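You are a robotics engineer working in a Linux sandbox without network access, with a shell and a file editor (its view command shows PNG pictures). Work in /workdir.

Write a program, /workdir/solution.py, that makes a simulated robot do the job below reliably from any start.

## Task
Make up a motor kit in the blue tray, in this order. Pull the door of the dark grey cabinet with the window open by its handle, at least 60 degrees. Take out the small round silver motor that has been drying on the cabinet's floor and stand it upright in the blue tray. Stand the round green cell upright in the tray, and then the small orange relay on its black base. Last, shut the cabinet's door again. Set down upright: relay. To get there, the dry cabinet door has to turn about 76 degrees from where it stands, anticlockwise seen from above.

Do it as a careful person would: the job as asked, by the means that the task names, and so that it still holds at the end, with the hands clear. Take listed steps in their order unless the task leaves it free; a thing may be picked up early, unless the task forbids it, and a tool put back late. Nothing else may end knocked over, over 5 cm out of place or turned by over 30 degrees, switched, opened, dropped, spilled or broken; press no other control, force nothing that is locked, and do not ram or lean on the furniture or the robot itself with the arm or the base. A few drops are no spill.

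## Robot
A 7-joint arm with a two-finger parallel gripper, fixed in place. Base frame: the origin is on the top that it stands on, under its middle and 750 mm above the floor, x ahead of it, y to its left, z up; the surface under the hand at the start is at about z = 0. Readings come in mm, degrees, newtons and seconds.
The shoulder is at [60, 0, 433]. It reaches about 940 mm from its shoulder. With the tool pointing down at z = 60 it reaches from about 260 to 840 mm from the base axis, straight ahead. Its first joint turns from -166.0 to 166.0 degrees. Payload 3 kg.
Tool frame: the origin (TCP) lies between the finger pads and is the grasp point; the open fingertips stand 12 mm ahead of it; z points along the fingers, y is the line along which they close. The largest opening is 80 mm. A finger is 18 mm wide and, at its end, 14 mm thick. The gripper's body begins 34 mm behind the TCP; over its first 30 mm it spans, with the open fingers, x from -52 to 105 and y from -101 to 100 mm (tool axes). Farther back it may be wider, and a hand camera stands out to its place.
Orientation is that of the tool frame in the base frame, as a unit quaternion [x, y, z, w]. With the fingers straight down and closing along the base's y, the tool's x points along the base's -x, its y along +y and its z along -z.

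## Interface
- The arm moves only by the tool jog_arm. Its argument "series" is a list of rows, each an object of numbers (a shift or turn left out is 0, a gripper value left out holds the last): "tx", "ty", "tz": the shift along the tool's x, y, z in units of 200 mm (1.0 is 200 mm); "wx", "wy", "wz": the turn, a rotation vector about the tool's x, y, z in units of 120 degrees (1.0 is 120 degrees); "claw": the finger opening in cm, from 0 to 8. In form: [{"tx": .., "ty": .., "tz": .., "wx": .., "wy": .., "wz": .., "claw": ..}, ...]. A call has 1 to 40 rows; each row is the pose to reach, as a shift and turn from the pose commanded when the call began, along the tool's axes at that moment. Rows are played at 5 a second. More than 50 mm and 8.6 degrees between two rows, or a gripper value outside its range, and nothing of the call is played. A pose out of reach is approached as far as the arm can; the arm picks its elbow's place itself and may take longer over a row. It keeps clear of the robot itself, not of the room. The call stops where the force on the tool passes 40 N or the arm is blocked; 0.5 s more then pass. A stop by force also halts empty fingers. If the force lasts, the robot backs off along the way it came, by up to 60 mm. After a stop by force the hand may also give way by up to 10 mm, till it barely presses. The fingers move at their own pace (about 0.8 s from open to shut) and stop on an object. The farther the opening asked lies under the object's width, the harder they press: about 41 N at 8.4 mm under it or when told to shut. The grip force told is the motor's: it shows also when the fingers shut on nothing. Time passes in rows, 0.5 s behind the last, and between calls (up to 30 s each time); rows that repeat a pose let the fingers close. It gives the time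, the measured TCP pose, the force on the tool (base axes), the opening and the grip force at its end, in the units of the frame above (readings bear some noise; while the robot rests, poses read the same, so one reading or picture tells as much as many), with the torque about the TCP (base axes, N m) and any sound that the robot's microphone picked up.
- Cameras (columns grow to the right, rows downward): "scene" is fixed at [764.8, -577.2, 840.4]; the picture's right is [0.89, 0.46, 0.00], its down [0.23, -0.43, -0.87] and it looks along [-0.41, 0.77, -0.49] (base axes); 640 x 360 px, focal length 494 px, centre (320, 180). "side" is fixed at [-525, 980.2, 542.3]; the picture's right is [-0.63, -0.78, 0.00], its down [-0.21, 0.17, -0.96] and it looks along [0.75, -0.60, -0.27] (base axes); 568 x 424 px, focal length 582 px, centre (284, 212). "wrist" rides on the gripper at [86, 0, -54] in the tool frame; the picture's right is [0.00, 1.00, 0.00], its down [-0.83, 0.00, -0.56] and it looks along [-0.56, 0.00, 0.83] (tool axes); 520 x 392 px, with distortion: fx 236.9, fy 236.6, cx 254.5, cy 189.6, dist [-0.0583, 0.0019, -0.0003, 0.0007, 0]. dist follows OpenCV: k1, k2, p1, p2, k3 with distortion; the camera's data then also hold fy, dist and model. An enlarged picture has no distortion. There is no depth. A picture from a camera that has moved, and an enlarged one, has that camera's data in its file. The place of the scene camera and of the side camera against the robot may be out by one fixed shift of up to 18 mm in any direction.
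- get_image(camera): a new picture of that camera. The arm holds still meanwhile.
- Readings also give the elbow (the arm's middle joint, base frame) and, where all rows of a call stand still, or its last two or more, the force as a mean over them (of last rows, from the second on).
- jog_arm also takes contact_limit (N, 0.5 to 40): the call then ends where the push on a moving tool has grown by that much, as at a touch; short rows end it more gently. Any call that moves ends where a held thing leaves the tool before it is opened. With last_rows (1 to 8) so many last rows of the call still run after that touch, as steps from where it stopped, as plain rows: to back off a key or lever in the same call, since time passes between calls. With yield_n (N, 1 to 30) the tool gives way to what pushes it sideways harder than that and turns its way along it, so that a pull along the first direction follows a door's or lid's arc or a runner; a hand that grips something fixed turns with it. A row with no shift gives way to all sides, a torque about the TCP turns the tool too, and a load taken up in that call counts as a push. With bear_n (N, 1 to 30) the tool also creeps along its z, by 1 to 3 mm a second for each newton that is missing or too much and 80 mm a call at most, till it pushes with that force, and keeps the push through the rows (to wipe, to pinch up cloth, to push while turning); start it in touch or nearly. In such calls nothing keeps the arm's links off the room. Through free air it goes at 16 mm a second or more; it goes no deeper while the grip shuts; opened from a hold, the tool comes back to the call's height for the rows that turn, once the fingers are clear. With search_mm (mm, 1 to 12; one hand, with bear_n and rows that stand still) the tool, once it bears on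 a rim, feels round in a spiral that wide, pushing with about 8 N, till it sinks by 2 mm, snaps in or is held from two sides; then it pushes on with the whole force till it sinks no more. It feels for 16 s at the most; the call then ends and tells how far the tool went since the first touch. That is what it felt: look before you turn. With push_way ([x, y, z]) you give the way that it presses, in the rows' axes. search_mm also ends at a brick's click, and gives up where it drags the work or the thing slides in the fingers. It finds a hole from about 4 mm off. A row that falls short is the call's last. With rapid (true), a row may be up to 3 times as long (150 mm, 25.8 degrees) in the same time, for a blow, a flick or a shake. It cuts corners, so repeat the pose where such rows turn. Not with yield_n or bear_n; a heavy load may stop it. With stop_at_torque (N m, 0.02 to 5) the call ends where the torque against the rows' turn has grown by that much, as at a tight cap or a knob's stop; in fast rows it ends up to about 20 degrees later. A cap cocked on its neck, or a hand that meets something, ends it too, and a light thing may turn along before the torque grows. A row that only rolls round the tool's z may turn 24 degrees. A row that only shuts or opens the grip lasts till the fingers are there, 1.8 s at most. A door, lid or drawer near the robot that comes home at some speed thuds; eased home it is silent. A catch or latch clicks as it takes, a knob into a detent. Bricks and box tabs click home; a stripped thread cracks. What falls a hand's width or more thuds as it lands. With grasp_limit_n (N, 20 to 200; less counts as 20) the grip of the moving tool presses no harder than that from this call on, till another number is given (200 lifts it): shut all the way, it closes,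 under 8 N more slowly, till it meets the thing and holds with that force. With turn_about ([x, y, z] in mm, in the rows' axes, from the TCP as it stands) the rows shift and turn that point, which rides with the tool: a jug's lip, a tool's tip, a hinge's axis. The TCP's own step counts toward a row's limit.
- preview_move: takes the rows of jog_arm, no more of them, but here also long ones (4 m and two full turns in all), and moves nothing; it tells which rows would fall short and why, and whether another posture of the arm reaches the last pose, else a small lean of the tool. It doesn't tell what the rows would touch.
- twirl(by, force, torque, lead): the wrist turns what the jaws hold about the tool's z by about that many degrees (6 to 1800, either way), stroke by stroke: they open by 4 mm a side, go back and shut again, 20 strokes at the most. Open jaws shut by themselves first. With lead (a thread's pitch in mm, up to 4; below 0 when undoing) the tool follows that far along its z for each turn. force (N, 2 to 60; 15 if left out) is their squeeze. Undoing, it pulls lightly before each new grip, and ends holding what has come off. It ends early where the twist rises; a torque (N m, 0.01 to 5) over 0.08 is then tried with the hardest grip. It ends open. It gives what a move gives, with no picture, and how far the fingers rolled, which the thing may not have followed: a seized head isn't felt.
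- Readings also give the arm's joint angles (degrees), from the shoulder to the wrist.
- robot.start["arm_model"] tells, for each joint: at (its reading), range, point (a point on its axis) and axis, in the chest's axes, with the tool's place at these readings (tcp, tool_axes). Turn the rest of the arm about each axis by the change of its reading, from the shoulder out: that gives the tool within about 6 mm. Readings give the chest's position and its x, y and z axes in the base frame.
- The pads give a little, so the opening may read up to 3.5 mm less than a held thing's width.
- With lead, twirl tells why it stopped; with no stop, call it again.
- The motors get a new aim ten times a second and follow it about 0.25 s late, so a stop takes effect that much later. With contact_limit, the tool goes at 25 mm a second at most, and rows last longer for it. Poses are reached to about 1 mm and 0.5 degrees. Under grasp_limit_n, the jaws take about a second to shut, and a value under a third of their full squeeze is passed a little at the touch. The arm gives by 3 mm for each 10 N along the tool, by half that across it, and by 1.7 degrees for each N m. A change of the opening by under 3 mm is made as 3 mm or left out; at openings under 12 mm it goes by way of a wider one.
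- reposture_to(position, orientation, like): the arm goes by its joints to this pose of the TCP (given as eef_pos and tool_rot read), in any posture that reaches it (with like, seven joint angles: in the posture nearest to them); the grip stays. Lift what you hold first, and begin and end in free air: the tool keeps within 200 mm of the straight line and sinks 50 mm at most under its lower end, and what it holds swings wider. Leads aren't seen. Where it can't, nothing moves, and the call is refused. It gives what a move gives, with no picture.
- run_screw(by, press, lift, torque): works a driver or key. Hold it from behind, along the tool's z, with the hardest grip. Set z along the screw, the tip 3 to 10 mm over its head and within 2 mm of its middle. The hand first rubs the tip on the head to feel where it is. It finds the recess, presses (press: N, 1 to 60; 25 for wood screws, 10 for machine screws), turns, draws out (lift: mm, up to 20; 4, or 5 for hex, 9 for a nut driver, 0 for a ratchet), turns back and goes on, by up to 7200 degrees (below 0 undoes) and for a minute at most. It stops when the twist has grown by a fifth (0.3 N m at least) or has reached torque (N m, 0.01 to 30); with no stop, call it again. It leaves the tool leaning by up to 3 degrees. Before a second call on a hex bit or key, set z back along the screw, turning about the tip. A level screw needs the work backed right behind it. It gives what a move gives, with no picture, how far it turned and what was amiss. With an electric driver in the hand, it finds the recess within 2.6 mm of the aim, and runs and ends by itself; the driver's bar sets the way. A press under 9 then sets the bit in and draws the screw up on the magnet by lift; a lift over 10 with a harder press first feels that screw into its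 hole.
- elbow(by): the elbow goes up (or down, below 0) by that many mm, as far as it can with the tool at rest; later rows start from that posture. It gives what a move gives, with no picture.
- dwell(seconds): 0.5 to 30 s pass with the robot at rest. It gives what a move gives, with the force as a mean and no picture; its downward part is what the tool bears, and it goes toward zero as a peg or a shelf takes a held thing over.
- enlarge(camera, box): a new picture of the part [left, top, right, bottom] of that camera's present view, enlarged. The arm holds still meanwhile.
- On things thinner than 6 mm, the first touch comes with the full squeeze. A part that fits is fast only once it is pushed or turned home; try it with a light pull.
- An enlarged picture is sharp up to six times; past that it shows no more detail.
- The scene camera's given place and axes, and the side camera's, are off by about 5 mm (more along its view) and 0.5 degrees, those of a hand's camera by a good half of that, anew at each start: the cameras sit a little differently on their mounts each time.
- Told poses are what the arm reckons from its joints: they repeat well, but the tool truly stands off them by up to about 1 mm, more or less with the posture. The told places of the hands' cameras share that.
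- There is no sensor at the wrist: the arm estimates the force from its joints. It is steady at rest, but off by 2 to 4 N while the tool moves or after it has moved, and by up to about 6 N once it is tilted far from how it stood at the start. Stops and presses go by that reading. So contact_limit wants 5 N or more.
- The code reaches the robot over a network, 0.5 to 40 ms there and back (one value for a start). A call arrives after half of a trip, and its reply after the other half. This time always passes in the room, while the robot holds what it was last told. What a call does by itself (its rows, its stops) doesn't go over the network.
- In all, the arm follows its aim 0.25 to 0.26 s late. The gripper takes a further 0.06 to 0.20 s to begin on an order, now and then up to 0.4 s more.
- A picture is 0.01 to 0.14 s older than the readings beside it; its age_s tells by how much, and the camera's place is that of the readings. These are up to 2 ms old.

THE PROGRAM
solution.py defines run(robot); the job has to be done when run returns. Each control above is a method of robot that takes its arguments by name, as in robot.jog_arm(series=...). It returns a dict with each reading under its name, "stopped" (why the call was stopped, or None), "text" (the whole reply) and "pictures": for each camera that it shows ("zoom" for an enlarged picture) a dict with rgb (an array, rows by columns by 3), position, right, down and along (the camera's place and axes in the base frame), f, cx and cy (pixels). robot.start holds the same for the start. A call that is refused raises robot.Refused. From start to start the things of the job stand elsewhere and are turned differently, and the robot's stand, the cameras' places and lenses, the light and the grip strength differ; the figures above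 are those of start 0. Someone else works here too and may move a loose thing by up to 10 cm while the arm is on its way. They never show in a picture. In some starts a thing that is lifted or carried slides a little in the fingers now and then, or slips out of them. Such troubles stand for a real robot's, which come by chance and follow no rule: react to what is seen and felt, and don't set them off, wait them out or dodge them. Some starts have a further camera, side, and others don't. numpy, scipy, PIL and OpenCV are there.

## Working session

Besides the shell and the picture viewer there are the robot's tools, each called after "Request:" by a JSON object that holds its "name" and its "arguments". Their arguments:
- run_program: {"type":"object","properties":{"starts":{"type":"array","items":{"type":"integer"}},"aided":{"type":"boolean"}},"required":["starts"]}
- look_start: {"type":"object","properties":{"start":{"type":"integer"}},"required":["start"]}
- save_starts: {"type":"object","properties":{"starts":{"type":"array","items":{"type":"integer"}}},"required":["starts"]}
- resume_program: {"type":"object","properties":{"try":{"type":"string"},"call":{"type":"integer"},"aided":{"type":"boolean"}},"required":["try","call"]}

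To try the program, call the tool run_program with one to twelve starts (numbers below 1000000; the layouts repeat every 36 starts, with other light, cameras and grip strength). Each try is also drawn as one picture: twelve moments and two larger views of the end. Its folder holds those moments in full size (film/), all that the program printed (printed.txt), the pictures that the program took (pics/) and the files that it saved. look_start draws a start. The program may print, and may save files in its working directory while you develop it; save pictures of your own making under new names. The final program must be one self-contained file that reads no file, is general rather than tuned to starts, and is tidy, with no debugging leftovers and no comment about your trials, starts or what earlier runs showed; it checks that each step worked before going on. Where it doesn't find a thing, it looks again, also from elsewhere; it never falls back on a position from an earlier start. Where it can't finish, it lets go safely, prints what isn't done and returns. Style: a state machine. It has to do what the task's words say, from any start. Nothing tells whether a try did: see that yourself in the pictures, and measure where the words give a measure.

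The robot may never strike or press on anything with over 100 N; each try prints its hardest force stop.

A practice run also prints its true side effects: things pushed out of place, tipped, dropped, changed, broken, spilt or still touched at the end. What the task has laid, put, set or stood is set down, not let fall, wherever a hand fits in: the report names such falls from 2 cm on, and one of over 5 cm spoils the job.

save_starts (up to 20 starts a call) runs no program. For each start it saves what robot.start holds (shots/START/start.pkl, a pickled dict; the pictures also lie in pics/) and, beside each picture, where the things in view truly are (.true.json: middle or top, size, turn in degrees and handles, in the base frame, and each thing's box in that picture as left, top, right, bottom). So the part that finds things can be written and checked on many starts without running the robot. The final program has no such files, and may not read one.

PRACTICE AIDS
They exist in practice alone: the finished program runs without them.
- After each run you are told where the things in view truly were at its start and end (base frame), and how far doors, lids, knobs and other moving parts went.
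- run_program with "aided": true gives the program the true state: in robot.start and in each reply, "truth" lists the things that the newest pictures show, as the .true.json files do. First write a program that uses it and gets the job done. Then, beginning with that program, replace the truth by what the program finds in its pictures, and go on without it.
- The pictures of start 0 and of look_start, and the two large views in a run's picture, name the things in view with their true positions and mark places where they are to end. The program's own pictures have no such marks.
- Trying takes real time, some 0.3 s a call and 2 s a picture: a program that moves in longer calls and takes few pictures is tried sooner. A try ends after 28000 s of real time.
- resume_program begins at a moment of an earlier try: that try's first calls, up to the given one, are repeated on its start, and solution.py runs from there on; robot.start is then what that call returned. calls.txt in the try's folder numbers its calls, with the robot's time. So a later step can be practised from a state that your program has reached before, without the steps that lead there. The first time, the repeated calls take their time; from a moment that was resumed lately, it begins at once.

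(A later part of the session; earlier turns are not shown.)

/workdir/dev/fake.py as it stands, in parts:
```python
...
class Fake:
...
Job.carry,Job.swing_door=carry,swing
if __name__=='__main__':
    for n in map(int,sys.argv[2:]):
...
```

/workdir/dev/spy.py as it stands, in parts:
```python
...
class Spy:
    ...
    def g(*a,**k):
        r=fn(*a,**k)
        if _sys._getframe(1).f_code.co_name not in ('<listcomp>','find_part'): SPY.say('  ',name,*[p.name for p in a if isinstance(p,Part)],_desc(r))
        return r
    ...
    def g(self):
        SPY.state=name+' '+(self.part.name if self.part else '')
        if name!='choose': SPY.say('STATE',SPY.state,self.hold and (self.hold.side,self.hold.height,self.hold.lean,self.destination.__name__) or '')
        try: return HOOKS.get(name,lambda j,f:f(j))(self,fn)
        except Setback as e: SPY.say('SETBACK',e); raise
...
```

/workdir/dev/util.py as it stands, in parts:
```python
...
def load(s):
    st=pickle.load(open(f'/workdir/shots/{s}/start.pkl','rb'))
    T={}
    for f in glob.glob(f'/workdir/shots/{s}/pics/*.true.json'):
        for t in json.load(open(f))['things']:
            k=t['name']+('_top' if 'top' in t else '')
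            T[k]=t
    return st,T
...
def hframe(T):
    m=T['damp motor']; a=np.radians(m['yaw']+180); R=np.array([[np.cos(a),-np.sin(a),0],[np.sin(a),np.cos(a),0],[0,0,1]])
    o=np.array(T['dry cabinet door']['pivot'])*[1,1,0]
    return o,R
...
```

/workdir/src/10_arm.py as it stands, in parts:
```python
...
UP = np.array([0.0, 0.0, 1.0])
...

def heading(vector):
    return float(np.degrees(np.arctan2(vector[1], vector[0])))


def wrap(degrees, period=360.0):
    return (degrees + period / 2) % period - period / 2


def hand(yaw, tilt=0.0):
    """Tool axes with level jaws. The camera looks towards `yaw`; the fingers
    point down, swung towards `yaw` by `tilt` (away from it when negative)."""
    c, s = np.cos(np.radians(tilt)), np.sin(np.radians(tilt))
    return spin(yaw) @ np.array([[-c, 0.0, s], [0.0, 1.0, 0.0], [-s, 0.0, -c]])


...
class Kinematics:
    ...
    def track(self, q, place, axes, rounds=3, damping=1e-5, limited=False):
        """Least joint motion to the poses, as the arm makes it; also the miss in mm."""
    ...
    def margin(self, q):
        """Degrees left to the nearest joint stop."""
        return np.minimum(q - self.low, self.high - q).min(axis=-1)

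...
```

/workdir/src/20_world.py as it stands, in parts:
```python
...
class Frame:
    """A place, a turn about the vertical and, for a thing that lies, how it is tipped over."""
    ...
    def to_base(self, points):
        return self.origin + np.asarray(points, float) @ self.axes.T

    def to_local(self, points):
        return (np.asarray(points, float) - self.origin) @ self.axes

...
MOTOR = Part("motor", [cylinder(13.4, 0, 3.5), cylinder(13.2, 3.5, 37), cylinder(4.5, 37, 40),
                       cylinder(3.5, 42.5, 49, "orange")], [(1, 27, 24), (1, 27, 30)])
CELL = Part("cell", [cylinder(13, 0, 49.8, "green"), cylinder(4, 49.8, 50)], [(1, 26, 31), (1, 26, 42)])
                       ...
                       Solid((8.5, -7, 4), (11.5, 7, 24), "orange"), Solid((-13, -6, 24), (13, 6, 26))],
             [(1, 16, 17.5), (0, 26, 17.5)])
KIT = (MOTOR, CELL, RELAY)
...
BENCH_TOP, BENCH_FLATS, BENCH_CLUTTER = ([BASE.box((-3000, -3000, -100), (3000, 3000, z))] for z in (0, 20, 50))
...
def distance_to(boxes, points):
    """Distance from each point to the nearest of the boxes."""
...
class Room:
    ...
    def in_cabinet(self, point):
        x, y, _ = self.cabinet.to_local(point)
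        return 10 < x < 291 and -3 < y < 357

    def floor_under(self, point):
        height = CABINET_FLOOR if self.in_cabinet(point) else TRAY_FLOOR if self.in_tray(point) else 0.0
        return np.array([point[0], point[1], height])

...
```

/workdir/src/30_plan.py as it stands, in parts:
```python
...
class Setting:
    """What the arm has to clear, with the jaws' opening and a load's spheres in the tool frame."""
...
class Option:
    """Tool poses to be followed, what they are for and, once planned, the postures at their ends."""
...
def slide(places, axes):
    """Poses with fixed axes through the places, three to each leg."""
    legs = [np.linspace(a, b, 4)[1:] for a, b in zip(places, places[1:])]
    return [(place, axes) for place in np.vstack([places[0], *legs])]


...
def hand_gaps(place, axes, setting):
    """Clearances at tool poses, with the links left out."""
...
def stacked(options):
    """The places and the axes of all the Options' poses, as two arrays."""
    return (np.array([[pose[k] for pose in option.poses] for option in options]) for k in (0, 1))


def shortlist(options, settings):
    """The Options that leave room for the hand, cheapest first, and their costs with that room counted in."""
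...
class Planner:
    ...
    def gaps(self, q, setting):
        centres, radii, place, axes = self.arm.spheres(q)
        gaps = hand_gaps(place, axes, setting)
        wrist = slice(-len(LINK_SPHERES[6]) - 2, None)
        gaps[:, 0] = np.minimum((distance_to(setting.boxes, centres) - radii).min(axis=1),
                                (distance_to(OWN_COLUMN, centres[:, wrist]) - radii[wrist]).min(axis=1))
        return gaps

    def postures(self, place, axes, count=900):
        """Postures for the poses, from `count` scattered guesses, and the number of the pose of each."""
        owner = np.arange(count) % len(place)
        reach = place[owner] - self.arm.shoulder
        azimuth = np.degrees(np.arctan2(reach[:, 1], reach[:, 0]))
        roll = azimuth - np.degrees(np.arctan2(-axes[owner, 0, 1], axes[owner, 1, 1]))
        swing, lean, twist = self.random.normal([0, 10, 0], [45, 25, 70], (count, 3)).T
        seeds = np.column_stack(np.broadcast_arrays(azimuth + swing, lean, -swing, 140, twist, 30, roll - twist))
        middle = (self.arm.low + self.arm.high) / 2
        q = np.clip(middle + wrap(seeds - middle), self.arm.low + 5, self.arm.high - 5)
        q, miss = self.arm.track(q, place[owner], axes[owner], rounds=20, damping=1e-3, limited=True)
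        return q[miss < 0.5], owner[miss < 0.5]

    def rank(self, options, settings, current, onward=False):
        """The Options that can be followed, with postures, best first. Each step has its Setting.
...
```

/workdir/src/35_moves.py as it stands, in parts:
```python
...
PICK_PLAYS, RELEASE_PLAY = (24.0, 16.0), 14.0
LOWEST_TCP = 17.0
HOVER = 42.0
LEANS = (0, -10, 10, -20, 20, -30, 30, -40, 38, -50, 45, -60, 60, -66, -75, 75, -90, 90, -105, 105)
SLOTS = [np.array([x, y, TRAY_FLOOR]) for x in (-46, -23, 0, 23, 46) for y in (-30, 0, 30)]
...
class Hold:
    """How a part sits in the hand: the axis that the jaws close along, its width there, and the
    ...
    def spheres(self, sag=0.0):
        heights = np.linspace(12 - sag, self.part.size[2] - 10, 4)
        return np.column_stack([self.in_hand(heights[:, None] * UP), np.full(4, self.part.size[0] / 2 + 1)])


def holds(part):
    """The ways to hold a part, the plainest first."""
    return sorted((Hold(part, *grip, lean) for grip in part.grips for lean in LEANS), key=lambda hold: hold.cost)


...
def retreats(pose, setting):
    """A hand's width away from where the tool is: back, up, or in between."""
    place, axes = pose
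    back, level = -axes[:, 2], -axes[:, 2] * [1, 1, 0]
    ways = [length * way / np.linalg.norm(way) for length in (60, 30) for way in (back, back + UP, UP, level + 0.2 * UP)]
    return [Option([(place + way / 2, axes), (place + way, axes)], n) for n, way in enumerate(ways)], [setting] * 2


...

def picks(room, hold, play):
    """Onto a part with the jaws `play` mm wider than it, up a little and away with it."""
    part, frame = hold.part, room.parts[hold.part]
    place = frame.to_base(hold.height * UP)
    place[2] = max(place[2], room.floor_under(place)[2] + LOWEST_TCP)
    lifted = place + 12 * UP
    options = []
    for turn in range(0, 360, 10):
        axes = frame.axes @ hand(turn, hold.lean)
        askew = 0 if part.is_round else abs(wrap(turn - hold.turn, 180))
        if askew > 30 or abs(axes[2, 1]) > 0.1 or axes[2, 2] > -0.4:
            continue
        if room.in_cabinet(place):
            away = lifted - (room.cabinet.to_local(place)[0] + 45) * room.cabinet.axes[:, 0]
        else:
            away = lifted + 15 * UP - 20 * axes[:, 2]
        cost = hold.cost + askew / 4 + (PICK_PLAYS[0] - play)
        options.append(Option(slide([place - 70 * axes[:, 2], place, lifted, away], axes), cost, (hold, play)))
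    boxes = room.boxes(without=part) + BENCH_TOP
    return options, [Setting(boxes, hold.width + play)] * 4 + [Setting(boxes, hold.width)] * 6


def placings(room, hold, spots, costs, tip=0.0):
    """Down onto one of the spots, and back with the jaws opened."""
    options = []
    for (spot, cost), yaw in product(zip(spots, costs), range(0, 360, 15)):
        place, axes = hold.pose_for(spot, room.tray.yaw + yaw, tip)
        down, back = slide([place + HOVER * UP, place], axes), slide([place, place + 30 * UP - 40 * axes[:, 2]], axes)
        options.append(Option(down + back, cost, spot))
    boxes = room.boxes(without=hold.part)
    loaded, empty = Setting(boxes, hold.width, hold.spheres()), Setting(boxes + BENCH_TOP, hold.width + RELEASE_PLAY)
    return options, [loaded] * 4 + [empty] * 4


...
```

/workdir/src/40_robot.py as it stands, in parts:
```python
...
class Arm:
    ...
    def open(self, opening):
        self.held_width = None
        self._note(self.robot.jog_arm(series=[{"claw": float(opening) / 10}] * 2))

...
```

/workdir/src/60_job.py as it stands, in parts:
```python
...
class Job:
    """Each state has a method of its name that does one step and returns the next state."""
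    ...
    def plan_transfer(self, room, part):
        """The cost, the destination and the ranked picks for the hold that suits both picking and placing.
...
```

```bash
cd /workdir
python - <<'E'
import re
p='/workdir/src/35_moves.py'; s=open(p).read()
old=s[s.index('def picks('):s.index('def placings(')]
new='''def picks(room, hold, play):
    """Onto a part with the jaws `play` mm wider than it, up a little and away with it."""
    part, frame = hold.part, room.parts[hold.part]
    place = frame.to_base(hold.height * UP)
    place[2] = max(place[2], room.floor_under(place)[2] + LOWEST_TCP)
    lifted = place + 8 * UP
    options = []
    for turn in range(0, 360, 10):
        axes = frame.axes @ hand(turn, hold.lean)
        askew = 0 if part.is_round else abs(wrap(turn - hold.turn, 180))
        if askew > 30 or abs(axes[2, 1]) > 0.1 or axes[2, 2] > -0.3:
            continue
        inward, away = axes[:, 2], lifted + 19 * UP - 20 * axes[:, 2]
        if room.in_cabinet(place):
            inward = unit(inward * [1, 1, 0.3])
            away = lifted - (room.cabinet.to_local(place)[0] + 45) * room.cabinet.axes[:, 0]
        cost = hold.cost + askew / 4 + (PICK_PLAYS[0] - play)
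        options.append(Option(slide([place - 70 * inward, place, lifted, away], axes), cost, (hold, play)))
    boxes = room.boxes(without=part) + BENCH_TOP
    return options, [Setting(boxes, hold.width + play)] * 4 + [Setting(boxes, hold.width)] * 6


'''
s=s.replace(old,new)
s=s.replace("ways = [length * way / np.linalg.norm(way) for","ways = [length * unit(way) for")
s=s.replace("LEANS = (0, -10, 10, -20, 20, -30, 30, -40, 38, -50, 45, -60, 60, -66, -75, 75, -90, 90, -105, 105)","LEANS = (0, -10, 10, -20, 20, -30, 30, -40, 38, -50, 45, 53, -60, 60, -66, 66, -75, 75, -90, 90, -105, 105)")
open(p,'w').write(s)
p='/workdir/src/10_arm.py'; s=open(p).read()
s=s.replace('''def heading(vector):''','''def unit(vector):
    return vector / np.linalg.norm(vector)


def heading(vector):''')
open(p,'w').write(s)
p='/workdir/src/20_world.py'; s=open(p).read()
s=s.replace("[(1, 16, 17.5), (0, 26, 17.5)]","[(1, 16, 19.5), (0, 26, 19.5)]")
open(p,'w').write(s)
E
cat > dev/reach.py <<'E'
# map of motor places on the cabinet floor -> chosen hold
import sys; sys.argv=[sys.argv[0]]+sys.argv[1:]
exec(open('/workdir/dev/fake.py').read().split("if __name__")[0])
for n in map(int,sys.argv[1:]):
    F=Fake(n,'plain'); j=Job(F); j.room=replace(F.W,door_angle=76,parts=dict(F.W.parts)); print('layout',n,F.W.cabinet.to_local([0,0,0]).round())
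    for u in (30,70,105,140):
        row=[]
        for v in (130,175,225,275,300,320):
            if np.hypot(u-40,v-223)>112: row.append('%-16s'%''); continue
            j.room.parts[MOTOR]=Frame(F.W.cabinet.to_base((u,v,100))); t=time.time()
            c,d,r=j.plan_transfer(j.room,MOTOR)
            row.append('%-16s'%('%d/%d %.0f%s %.0fs'%(r[0].choice[0].height,r[0].choice[0].lean,c,'' if d is into_tray else 'B',time.time()-t) if r else '-- %.0fs'%(time.time()-t)))
        print(u,*row,flush=True)
E
export OMP_NUM_THREADS=1; (timeout 500 python dev/reach.py 0 2 > /tmp/r1.txt &  timeout 500 python dev/reach.py 4 1 > /tmp/r2.txt; wait); cat /tmp/r1.txt /tmp/r2.txt
```

```text
layout 0 [-670.  223.    0.]
30 24/-40 15 10s    24/-30 15 10s    24/-30 15 10s    24/-30 15 10s    24/30 28 18s     -- 3s           
70 24/-50 29 12s    24/-40 25 13s    24/30 30 13s     24/-60 52 8s     -- 4s            -- 3s           
105                  24/-50 36 4s     -- 3s            -- 3s            -- 3s                            
140                  30/-60 48 4s     -- 3s                                                              
layout 2 [-670.  223.    0.]
30 24/-30 15 9s     24/-30 13 7s     24/-30 14 8s     24/-30 13 7s     24/30 23 15s     -- 3s           
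70 24/-50 30 11s    24/-40 26 13s    24/30 27 11s     24/-60 56 7s     -- 4s            -- 3s           
105                  30/-60 35 5s     -- 3s            -- 3s            -- 3s                            
140                  30/-60 46 4s     -- 3s                                                              
layout 4 [-670.  223.    0.]
30 24/-30 13 8s     24/-30 12 6s     24/-30 13 7s     24/-30 13 6s     30/30 24 15s     -- 3s           
70 24/-50 25 10s    30/-50 26 14s    24/30 27 12s     24/-40 35 8s     -- 4s            -- 3s           
105                  30/-60 39 4s     -- 3s            -- 3s            -- 3s                            
140                  -- 3s            -- 3s                                                              
layout 1 [-670.  223.    0.]
30 24/-40 12 5s     24/-30 13 7s     24/-30 13 7s     24/-30 12 7s     24/30 22 13s     -- 3s           
70 24/-50 24 10s    24/-40 23 10s    24/30 25 11s     24/-60 53 7s     -- 4s            -- 3s           
105                  30/-60 32 4s     -- 3s            -- 3s            -- 3s                            
140                  30/-60 43 4s     -- 3s                                                              
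```

```bash
cd /workdir; cat > dev/why.py <<'E'
import sys
exec(open('/workdir/dev/fake.py').read().split("if __name__")[0])
F=Fake(int(sys.argv[1]),'plain'); j=Job(F); j.room=replace(F.W,door_angle=76,parts=dict(F.W.parts)); cab=j.room.cabinet
for u,v in ((105,225),(70,300),(30,320),(140,225),(105,275)):
    j.room.parts[MOTOR]=Frame(cab.to_base((u,v,100))); out=[]
    for hold in holds(MOTOR):
        opts,sets=picks(j.room,hold,16)
        if not opts: continue
        P,A=stacked(opts); G=np.array([hand_gaps(P[:,k],A[:,k],s) for k,s in enumerate(sets)]); g=G.min(0)[:,1:3].min(1); n=g.argmax()
        r=j.arm.rank(opts,sets)
        out.append((g[n],hold.height,hold.lean,round(wrap(heading(A[n,0][:,2])-cab.yaw)),G[:,n,1].round(),len(r)))
    print(u,v)
    for o in sorted(out,key=lambda o:-o[0])[:4]: print('   ',*o)
E
OMP_NUM_THREADS=1 python dev/why.py 0
```

```text
105 225
    8.191680908203125 30 -60 5 [15.  8. 12. 10. 13. 11.  8.  9. 43. 68.] 0
    6.126249313354492 24 -50 5 [ 6. 11. 16. 14. 14. 14. 14. 14. 31. 72.] 0
    4.492958068847656 24 -60 5 [19. 14.  8.  4.  7. 10. 12. 15. 46. 68.] 0
    2.9777069091796875 24 -40 5 [ 3. 11. 15. 13. 11.  9.  7. 13. 23. 59.] 0
70 300
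    9.735176086425781 24 -50 55 [10. 12. 17. 10. 10. 10. 10. 10. 11. 36.] 0
    8.191680908203125 30 -60 45 [25. 16. 13. 10. 13. 11.  8. 19. 29. 50.] 0
    6.55998420715332 30 -50 45 [11.  7. 11.  8.  8.  8.  8. 11. 12. 35.] 0
    4.492958068847656 24 -60 45 [28. 15.  8.  4.  7. 10. 12. 18. 29. 44.] 0
30 320
    5.905345916748047 30 -60 85 [19. 18. 14.  6.  6.  6.  6.  7. 20. 41.] 0
    4.492958068847656 24 -60 85 [16. 12.  8.  4.  6.  6.  6.  7. 19. 38.] 0
    2.7623062133789062 30 -66 85 [12.  9.  6.  3.  5.  8. 11. 11. 18. 37.] 0
    -2.148094654083252 24 38 65 [13. 17. 20.  5.  5.  5.  5. 14. 23. 40.] 0
140 225
    5.63470458984375 24 -50 5 [ 6. 11. 16. 14. 14. 14. 12. 14. 23. 72.] 0
    4.492958068847656 24 -60 5 [10. 12.  8.  4.  7. 10. 12. 13. 36. 68.] 0
    4.245208740234375 30 -60 5 [ 4.  8. 12. 10. 13. 11.  8.  8. 32. 68.] 0
    2.7623062133789062 30 -66 5 [ 8.  9.  6.  3.  5.  8.  9.  9. 41. 67.] 0
105 275
    5.63470458984375 24 -50 45 [ 6. 11. 17. 14. 14. 14. 14. 15. 33. 50.] 0
    4.492958068847656 24 -60 45 [10. 12.  8.  4.  7. 10. 12. 12. 38. 44.] 0
    4.465234756469727 30 -60 45 [ 4.  8. 12. 10. 13. 11.  8.  9. 41. 50.] 0
    2.7623062133789062 30 -66 35 [15.  9.  6.  3.  4.  4.  4. 11. 40. 54.] 0
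```

```bash
cd /workdir; cat > dev/why.py <<'E'
import sys
exec(open('/workdir/dev/fake.py').read().split("if __name__")[0])
F=Fake(int(sys.argv[1]),'plain'); j=Job(F); j.room=replace(F.W,door_angle=76,parts=dict(F.W.parts)); cab=j.room.cabinet; PL=j.arm.planner; K=PL.arm
print(K.low,K.high)
for u,v in ((105,225),(70,300),(140,225),(105,275)):
    j.room.parts[MOTOR]=Frame(cab.to_base((u,v,100))); out=[]
    for hold in holds(MOTOR):
        opts,sets=picks(j.room,hold,16); opts,_=shortlist(opts,sets)
        if not opts: continue
        P,A=stacked(opts); q,own=PL.postures(P[:,0],A[:,0]); q0=q
        G=[];M=[];E=[];J=[]
        for k,s in enumerate(sets):
            m,e=K.track(q,P[own,k],A[own,k]); J.append(np.abs(m-q).max(1)); q=m; G.append(PL.gaps(q,s)[:,0]); M.append(K.margin(q)); E.append(e)
            if k==3: q3=q
        G,M,E,J=map(np.array,(G,M,E,J))
        if not len(q): continue
        sc=np.minimum(G.min(0)-12,M.min(0)-2)-100*(E.max(0)>1); n=sc.argmax()
        c,r,_,_=K.spheres(q3[n]); d=distance_to(sets[3].boxes,c)[0]-r
        out.append((round(sc[n]),hold.height,hold.lean,round(wrap(heading(A[own[n],0][:,2])-cab.yaw)),'G',G[:,n].min().round(),'M',M[:,n].min().round(),'J',J[:,n].max().round(),q3[n].round(),'ball',d.argmin(),cab.to_local(c[0,d.argmin()]).round(),r[d.argmin()]))
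    print(u,v)
    for o in sorted(out,key=lambda o:-o[0])[:3]: print('   ',*o)
E
OMP_NUM_THREADS=1 python dev/why.py 0
```

```text
[-164.  -99. -164.    6. -164.  -33. -209.] [164.  99. 164. 174. 164. 179. 119.]
105 225
    -4 24 -60 15 G 8.0 M 0.0 J 13.0 [ 41.  53.   8.  90. 156.  23.   9.] ball 17 [ -3. 129. 314.] 55.0
    -8 30 -60 15 G 4.0 M 0.0 J 13.0 [ 38.  53.  12.  90. 157.  22.   6.] ball 17 [ -4. 122. 316.] 55.0
    -20 24 -50 5 G -8.0 M 4.0 J 12.0 [ 92.  69. -46.  91. 144.  23.  79.] ball 17 [  2. 287. 330.] 55.0
70 300
    -8 24 -60 45 G 4.0 M 24.0 J 8.0 [ 88.  62. -44. 103. 137.  62.  50.] ball 17 [-26. 226. 330.] 55.0
    -13 30 -60 45 G -1.0 M 25.0 J 8.0 [ 87.  60. -42. 103. 135.  61.  49.] ball 17 [-25. 225. 336.] 55.0
    -23 24 -50 65 G -11.0 M 36.0 J 9.0 [13. 63. 44. 98. 37. 18. 68.] ball 17 [-14. 240. 339.] 55.0
140 225
    -14 30 -60 15 G -2.0 M -3.0 J 16.0 [-87. -77. 126.  89. 157.  40.  71.] ball 17 [  2. 247. 324.] 55.0
    -15 24 -60 15 G -3.0 M -2.0 J 16.0 [ 87.  72. -46.  87. 155.  37.  63.] ball 15 [-28. 253. 366.] 40.0
    -16 24 -50 15 G 6.0 M -14.0 J 15.0 [  28.   66.   24.   93.   -3.  -22. -208.] ball 8 [-263.   89.  469.] 60.0
105 275
    -21 24 -60 45 G -9.0 M 30.0 J 12.0 [ 77.  61. -36.  94. 129.  58.  49.] ball 15 [-22. 219. 378.] 40.0
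    -25 30 -60 45 G -13.0 M 27.0 J 12.0 [ 83.  65. -44.  95. 134.  62.  53.] ball 17 [  3. 206. 335.] 55.0
    -34 24 -50 45 G -22.0 M 34.0 J 12.0 [ 84.  65. -44.  93. 123.  55.  61.] ball 17 [ 16. 241. 343.] 55.0
```

```bash
cd /workdir; cat > dev/why2.py <<'E'
import sys
exec(open('/workdir/dev/fake.py').read().split("if __name__")[0])
F=Fake(int(sys.argv[1]),'plain'); j=Job(F); j.room=replace(F.W,door_angle=76,parts=dict(F.W.parts)); cab=j.room.cabinet; PL=j.arm.planner; K=PL.arm
rng=np.random.default_rng(0)
for u,v in ((105,225),(70,300),(140,225),(105,290),(30,320)):
    j.room.parts[MOTOR]=Frame(cab.to_base((u,v,100))); out=[]
    for hold in [Hold(MOTOR,1,27,h,l) for h,l in ((24,-50),(28,-60),(33,-66),(37,-70))]:
        opts,sets=picks(j.room,hold,16); opts,_=shortlist(opts,sets)
        if not opts: continue
        P,A=stacked(opts); own=np.arange(4000)%len(P)
        q,miss=K.track(rng.uniform(K.low,K.high,(4000,7)),P[own,3],A[own,3],rounds=30,damping=1e-3,limited=True); q,own=q[miss<.5],own[miss<.5]
        if not len(q): continue
        G=PL.gaps(q,sets[3])[:,0]; M=K.margin(q); sc=np.minimum(G-12,M-2)
        seen=[]
        for n in np.argsort(-sc):
            if all(np.abs(q[n]-s).max()>60 for s in seen):
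                seen.append(q[n]); out.append((round(sc[n]),hold.height,hold.lean,round(wrap(heading(A[own[n],0][:,2])-cab.yaw)),'G',G[n].round(),'M',M[n].round(),q[n].round()))
            if len(seen)>2: break
    print(u,v)
    for o in sorted(out,key=lambda o:-o[0])[:6]: print('   ',*o)
E
export OMP_NUM_THREADS=1; python dev/why2.py 0 > /tmp/a.txt & python dev/why2.py 4 > /tmp/b.txt; wait; paste -d'|' <(awk '{printf "%-80s\n",$0}' /tmp/a.txt) /tmp/b.txt; python - <<'E'
import sys; sys.path.insert(0,'/workdir/dev')
from util import *
for n in range(36):
    st,T=load(n); o,R=hframe(T); print(n,(-o@R).round()[:2],round(np.degrees(np.arctan2(R[1,0],R[0,0]))),end=' | ')
E
```

```text
105 225                                                                         |105 225
    7 28 -60 35 G 20.0 M 9.0 [-82. -85. 116. 100. 155.  70.  71.]               |    8 33 -66 30 G 20.0 M 10.0 [-136.  -72.  126.  105.  154.   69.   56.]
    6 24 -50 25 G 18.0 M 9.0 [-76. -90. 111.  99. 149.  59.  88.]               |    8 33 -66 30 G 20.0 M 10.0 [ 44.  72. -54. 105. 154.  69.  57.]
    6 24 -50 25 G 18.0 M 9.0 [104.  90. -69.  99. 149.  58.  88.]               |    6 24 -50 20 G 18.0 M 8.0 [-121.  -91.  111.  103.  151.   59.   89.]
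    6 28 -60 25 G 18.0 M 9.0 [ 97.  78. -58. 100. 155.  56.  69.]               |    6 28 -60 30 G 19.0 M 8.0 [-128.  -83.  116.  105.  156.   70.   70.]
    6 33 -66 35 G 18.0 M 11.0 [ 90.  73. -54. 100. 153.  68.  58.]              |    4 24 -50 20 G 20.0 M 6.0 [ 60.  93. -70. 104. 152.  60.  90.]
    6 33 -66 35 G 18.0 M 9.0 [-88. -76. 123. 101. 155.  70.  60.]               |    4 24 -50 0 G 17.0 M 6.0 [ -23.   55.   22.   90. -158.   13.  -41.]
70 300                                                                          |70 300
    18 37 -70 35 G 30.0 M 25.0 [ 48.  48.   2. 103. 139.  45.  18.]             |    18 37 -70 40 G 30.0 M 20.0 [ 37.  57. -40. 110. 144.  70.  40.]
    16 37 -70 45 G 29.0 M 18.0 [-92. -63. 135. 105. 146.  72.  45.]             |    18 37 -70 40 G 30.0 M 20.0 [-143.  -57.  140.  110.  144.   70.   40.]
    13 33 -66 45 G 28.0 M 15.0 [ 96.  70. -53. 106. 149.  74.  54.]             |    13 33 -66 40 G 25.0 M 17.0 [ 46.  63. -48. 111. 147.  71.  48.]
    13 33 -66 45 G 28.0 M 15.0 [-83. -71. 126. 106. 149.  74.  54.]             |    13 33 -66 40 G 25.0 M 18.0 [-135.  -63.  132.  111.  146.   71.   47.]
    12 28 -60 45 G 24.0 M 15.0 [-78. -77. 120. 105. 149.  73.  63.]             |    12 28 -60 40 G 25.0 M 14.0 [ 56.  75. -59. 111. 150.  73.  61.]
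    11 28 -60 45 G 28.0 M 13.0 [104.  80. -62. 106. 151.  75.  65.]             |    10 28 -60 40 G 22.0 M 16.0 [-125.  -72.  122.  110.  148.   72.   59.]
140 225                                                                         |140 225
    3 28 -60 25 G 15.0 M 5.0 [ 98.  89. -66.  92. 159.  56.  79.]               |    3 33 -66 30 G 15.0 M 5.0 [-134.  -83.  119.   97.  159.   69.   66.]
    3 28 -60 25 G 15.0 M 6.0 [-83. -88. 115.  92. 158.  56.  78.]               |    2 24 -50 0 G 14.0 M 4.0 [  -6.   61.   10.   97.   10.  -29. -196.]
    3 33 -66 35 G 15.0 M 5.0 [-88. -85. 118.  92. 159.  69.  68.]               |    2 28 -60 30 G 14.0 M 4.0 [ 51.  92. -69.  97. 160.  69.  78.]
    3 33 -66 35 G 15.0 M 5.0 [ 92.  85. -62.  92. 159.  69.  68.]               |    2 33 -66 30 G 16.0 M 4.0 [ 47.  83. -61.  97. 160.  69.  67.]
    2 24 -50 5 G 14.0 M 5.0 [-118.  -67.  154.   88.  -31.  -28. -134.]         |    1 24 -50 10 G 13.0 M 3.0 [ 161.  -63. -157.   98.   -2.  -26. -206.]
    2 24 -50 5 G 14.0 M 5.0 [  60.   66.  -22.   89.  -28.  -28. -140.]         |    1 28 -60 30 G 15.0 M 3.0 [-128.  -94.  110.   97.  161.   70.   79.]
105 290                                                                         |105 290
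    7 33 -66 45 G 19.0 M 9.0 [ 97.  81. -61.  98. 155.  76.  63.]               |    6 33 -66 50 G 18.0 M 8.0 [-129.  -87.  114.  102.  156.   89.   64.]
    7 33 -66 45 G 20.0 M 9.0 [-83. -82. 119.  98. 155.  76.  63.]               |    5 33 -66 50 G 17.0 M 8.0 [ 51.  87. -66. 102. 156.  89.  64.]
    1 28 -60 55 G 13.0 M 3.0 [100.  96. -73.  95. 157.  88.  72.]               |    1 28 -60 50 G 15.0 M 3.0 [ 55.  96. -72. 102. 158.  89.  72.]
    0 28 -60 55 G 14.0 M 2.0 [-80. -97. 107.  95. 158.  88.  72.]               |    1 28 -60 50 G 16.0 M 3.0 [-125.  -96.  108.  102.  159.   89.   72.]
    -15 24 -50 55 G -3.0 M 4.0 [100.  95. -74.  93. 146.  84.  75.]             |    -12 24 -50 50 G -0.0 M 2.0 [-123.  -97.  105.  100.  150.   86.   77.]
    -15 24 -50 55 G -3.0 M 4.0 [-80. -95. 106.  93. 146.  84.  75.]             |    -12 24 -50 50 G -0.0 M 2.0 [ 57.  97. -75. 100. 150.  86.  77.]
30 320                                                                          |30 320
    11 37 -70 75 G 23.0 M 13.0 [ 96.  86. -66. 102. 147. 110.  53.]             |    4 37 -70 80 G 16.0 M 6.0 [-132.  -93.  110.  102.  148.  121.   52.]
    10 37 -70 75 G 23.0 M 12.0 [-83. -87. 114. 102. 147. 110.  53.]             |    3 37 -70 80 G 17.0 M 5.0 [ 49.  94. -71. 102. 149. 122.  53.]
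    7 33 -66 75 G 19.0 M 9.0 [ 99.  90. -69. 102. 148. 109.  55.]               |    0 33 -66 80 G 12.0 M 3.0 [ 51.  96. -74. 103. 150. 121.  54.]
    7 33 -66 75 G 20.0 M 9.0 [-81. -90. 111. 102. 148. 110.  55.]               |    0 33 -66 80 G 13.0 M 2.0 [-129.  -97.  106.  103.  151.  121.   55.]
    3 28 -60 75 G 15.0 M 5.0 [102.  94. -73. 103. 148. 108.  59.]               |    -9 28 -60 80 G 3.0 M 2.0 [-127.  -97.  105.  103.  147.  117.   55.]
    2 28 -60 75 G 16.0 M 4.0 [-77. -95. 107. 103. 149. 108.  59.]               |    -9 28 -60 80 G 3.0 M 2.0 [ 53.  97. -75. 103. 147. 117.  55.]
0 [-670.  223.] 45 | 1 [-670.  223.] 45 | 2 [-670.  223.] 45 | 3 [-721.  223.] 45 | 4 [-670.  223.] 0 | 5 [-670.  223.] 0 | 6 [-670.  223.] 45 | 7 [-670.  223.] 45 | 8 [-670.  223.] 0 | 9 [-770.  223.] 45 | 10 [-670.  223.] 45 | 11 [-720.  223.] 0 | 12 [-770.  223.] -45 | 13 [-770.  223.] -45 | 14 [-770.  223.] 0 | 15 [-670.  223.] -45 | 16 [-770.  223.] -45 | 17 [-770.  223.] -45 | 18 [-670.  223.] 45 | 19 [-770.  223.] -45 | 20 [-770.  223.] -45 | 21 [-670.  223.] 0 | 22 [-770.  223.] 0 | 23 [-670.  223.] 45 | 24 [-670.  223.] 0 | 25 [-770.  223.] 0 | 26 [-770.  223.] 45 | 27 [-620.  223.] 0 | 28 [-721.  223.] 45 | 29 [-770.  223.] 45 | 30 [-770.  223.] 45 | 31 [-670.  223.] -45 | 32 [-770.  223.] 45 | 33 [-720.  223.] 0 | 34 [-770.  223.] 45 | 35 [-670.  223.] 0 | 
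```

```bash
cd /workdir; python - <<'E'
p='/workdir/src/35_moves.py'; s=open(p).read()
s=s.replace('''        inward, away = axes[:, 2], lifted + 19 * UP - 20 * axes[:, 2]
        if room.in_cabinet(place):
            inward = unit(inward * [1, 1, 0.3])
            away = lifted - (room.cabinet.to_local(place)[0] + 45) * room.cabinet.axes[:, 0]
        cost = hold.cost + askew / 4 + (PICK_PLAYS[0] - play)
        options.append(Option(slide([place - 70 * inward, place, lifted, away], axes), cost, (hold, play)))
''','''        before, away = place - 70 * axes[:, 2], lifted + 19 * UP - 20 * axes[:, 2]
        if room.in_cabinet(place):
            away = lifted - (room.cabinet.to_local(place)[0] + 30) * room.cabinet.axes[:, 0]
            if hold.lean < -35:
                before = place - 55 * unit(axes[:, 2] * [1, 1, 0.3])
        cost = hold.cost + askew / 4 + (PICK_PLAYS[0] - play)
        options.append(Option(slide([before, place, lifted, away], axes), cost, (hold, play)))
''')
s=s.replace("LEANS = (0, -10, 10, -20, 20, -30, 30, -40, 38, -50, 45, 53, -60, 60, -66, 66, -75, 75, -90, 90, -105, 105)","LEANS = (0, -10, 10, -20, 20, -30, 30, -40, 38, -50, 45, -60, 60, -67, -75, 75, -90, 90, -105, 105)")
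open(p,'w').write(s)
p='/workdir/src/20_world.py'; s=open(p).read()
s=s.replace("[(1, 27, 24), (1, 27, 30)]","[(1, 27, 24), (1, 27, 29), (1, 27, 35)]")
open(p,'w').write(s)
p='/workdir/src/30_plan.py'; s=open(p).read()
s=s.replace('''        middle = (self.arm.low + self.arm.high) / 2
''','''        wild = self.random.random(count) < 0.35
        seeds[wild] = self.random.uniform(self.arm.low, self.arm.high, (wild.sum(), 7))
        middle = (self.arm.low + self.arm.high) / 2
''')
open(p,'w').write(s)
E
export OMP_NUM_THREADS=1; (timeout 550 python dev/reach.py 0 27 > /tmp/r1.txt &  timeout 550 python dev/reach.py 4 12 > /tmp/r2.txt; wait); cat /tmp/r1.txt /tmp/r2.txt
```

```text
layout 0 [-670.  223.    0.]
30 24/-40 15 9s     24/-40 18 15s    24/30 20 15s     29/30 21 17s     24/30 29 22s     -- 5s           
70 24/-50 26 12s    24/-40 23 11s    24/30 32 13s     24/-40 33 8s     24/-50 47 7s     -- 4s           
105                  24/-50 31 6s     24/-50 47 6s     -- 5s            -- 5s                            
140                  29/-60 43 6s     -- 5s                                                              
layout 27 [-620.  223.    0.]
30 24/-40 15 9s     24/20 15 8s      29/30 17 9s      24/30 16 8s      24/30 23 16s     -- 5s           
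70 24/-50 26 11s    24/-50 24 12s    24/30 30 12s     24/-50 43 8s     29/-60 53 7s     -- 4s           
105                  24/-50 32 6s     -- 5s            -- 5s            -- 5s                            
140                  35/-67 50 4s     -- 4s                                                              
layout 4 [-670.  223.    0.]
30 24/-40 14 7s     24/-40 14 7s     29/30 16 9s      29/30 16 8s      24/30 24 16s     -- 5s           
70 24/-50 25 11s    24/-50 24 12s    24/30 28 12s     24/-40 29 6s     29/-60 49 7s     -- 4s           
105                  24/-50 31 6s     24/-50 48 6s     29/-60 64 5s     -- 5s                            
140                  29/-60 47 5s     -- 4s                                                              
layout 12 [-770.  223.    0.]
30 24/-40 14 7s     24/-40 14 7s     24/30 14 7s      24/30 15 8s      24/30 23 16s     -- 4s           
70 24/-50 23 10s    24/-40 22 10s    24/-40 22 11s    24/-40 29 7s     24/-50 35 5s     -- 3s           
105                  24/-50 36 7s     24/-40 37 6s     35/-67 55 5s     -- 4s                            
140                  -- 5s            -- 5s                                                              
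```

```bash
cd /workdir; cat > dev/why2.py <<'E'
import sys
exec(open('/workdir/dev/fake.py').read().split("if __name__")[0])
F=Fake(int(sys.argv[1]),'plain'); j=Job(F); j.room=replace(F.W,door_angle=76,parts=dict(F.W.parts)); cab=j.room.cabinet; PL=j.arm.planner; K=PL.arm
rng=np.random.default_rng(0)
for u,v in ((105,275),(140,225),(105,300),(30,320),(70,320)):
    j.room.parts[MOTOR]=Frame(cab.to_base((u,v,100))); out=[]
    for hold in [Hold(MOTOR,1,27,h,l) for h,l in ((24,-50),(29,-60),(35,-67),(35,-71))]:
        opts,sets=picks(j.room,hold,16); opts,_=shortlist(opts,sets)
        if not opts: continue
        P,A=stacked(opts); own=np.arange(3000)%len(P)
        q,miss=K.track(rng.uniform(K.low,K.high,(3000,7)),P[own,0],A[own,0],rounds=30,damping=1e-3,limited=True); q,own=q[miss<.5],own[miss<.5]
        if not len(q): continue
        G=[];M=[];Q=[]
        for k,s in enumerate(sets):
            q,e=K.track(q,P[own,k],A[own,k]); G.append(PL.gaps(q,s)[:,0]-100*(e>1)); M.append(K.margin(q)); Q.append(q)
        G,M=np.array(G),np.array(M); sc=np.minimum(G-12,M-2).min(0); n=sc.argmax()
        out.append((round(sc[n]),hold.height,hold.lean,round(wrap(heading(A[own[n],0][:,2])-cab.yaw)),'G',G[::3,n].round(),'M',M[::3,n].round(),Q[3][n].round()))
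    print(u,v)
    for o in sorted(out,key=lambda o:-o[0])[:3]: print('   ',*o)
E
export OMP_NUM_THREADS=1; python dev/why2.py 0 > /tmp/a.txt & python dev/why2.py 12 > /tmp/b.txt; wait; cat /tmp/a.txt /tmp/b.txt
```

```text
105 275
    3 35 -67 35 G [24. 22. 16. 33.] M [8. 8. 8. 5.] [ 95.  74. -54. 100. 156.  65.  59.]
    -5 29 -60 45 G [ 7. 27. 21. 19.] M [ 2.  1.  1. -1.] [104.  98. -73.  99. 162.  80.  78.]
    -7 24 -50 45 G [20. 11.  5. 14.] M [2. 0. 1. 6.] [104.  99. -76.  97. 152.  78.  83.]
140 225
    -3 29 -60 25 G [27. 15.  9. 20.] M [ 5.  6.  6. -0.] [-83. -88. 115.  92. 158.  56.  79.]
    -4 35 -67 25 G [19. 15.  8. 12.] M [ 3.  3.  3. -2.] [-88. -79. 124.  93. 161.  56.  64.]
    -12 24 -50 25 G [ 5.  3. -0. 36.] M [16. 11. 12. 13.] [ 96.  88. -66.  89. 144.  53.  88.]
105 300
    -3 29 -60 55 G [12. 15.  9. 28.] M [2. 1. 2. 4.] [101.  98. -74.  95. 159.  88.  74.]
    -13 35 -67 55 G [-1. 24. 17. 17.] M [2. 1. 2. 0.] [ 99.  95. -70.  96. 163.  90.  69.]
    -18 24 -50 55 G [-0. -3. -6. 20.] M [2. 1. 1. 6.] [102.  98. -77.  93. 150.  85.  78.]
30 320
    -17 29 -60 75 G [-5. 17. 12. 35.] M [2. 3. 3. 5.] [-77. -96. 106. 103. 151. 109.  61.]
    -30 35 -67 85 G [-18.   9.   2.  25.] M [2. 3. 4. 5.] [ 95.  96. -74.  95. 149. 119.  55.]
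70 320
    -30 35 -67 85 G [-18.  -9.  -9.  25.] M [2. 3. 3. 6.] [ 89.  96. -74.  84. 149. 115.  58.]
    -42 29 -60 85 G [-30. -22. -30.   5.] M [17. 17. 18. 25.] [-95. -82. 119.  83. 125. 101.  50.]
105 275
    12 35 -67 35 G [24. 32. 26. 33.] M [16. 16. 16. 14.] [-16.  83. -53.  70. 148.  60.  66.]
    -4 29 -60 45 G [ 8. 14.  8. 21.] M [19. 14. 15. 28.] [-20.  85. -55.  64. 136.  66.  70.]
    -5 24 -50 45 G [16. 12.  7. 14.] M [32. 25. 26. 36.] [-65.  74.  30.  63.  38.  24.  85.]
140 225
    5 29 -60 15 G [33. 17. 19. 51.] M [14.  7.  8.  8.] [-20.  92. -59.  52. 145.  34.  88.]
    1 35 -67 15 G [41. 23. 16. 44.] M [ 8. 11. 12.  3.] [-23.  87. -50.  54. 153.  34.  71.]
    -3 24 -50 5 G [34. 14.  9. 33.] M [ 2.  4.  4. -0.] [ -55.   81.   15.   55.    6.   -4. -205.]
105 300
    -1 29 -60 55 G [12. 19. 12. 30.] M [3. 1. 1. 8.] [-18.  98. -75.  58. 151.  79.  76.]
    -13 35 -67 55 G [-1.  9.  1. 17.] M [32. 24. 26. 49.] [-51.  75.   2.  55.  87.  52.  57.]
    -18 24 -50 55 G [-5. -3. -6. 52.] M [ 3.  2.  2. 15.] [ 123.  -75. -162.   55.   48.   38.   78.]
30 320
    -17 29 -60 75 G [-5. 22. 17. 35.] M [2. 2. 2. 4.] [-13.  97. -76.  71. 146. 103.  63.]
    -30 35 -67 85 G [-18.  15.   8.  25.] M [2. 2. 3. 7.] [-25.  97. -72.  54. 142. 108.  60.]
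70 320
```

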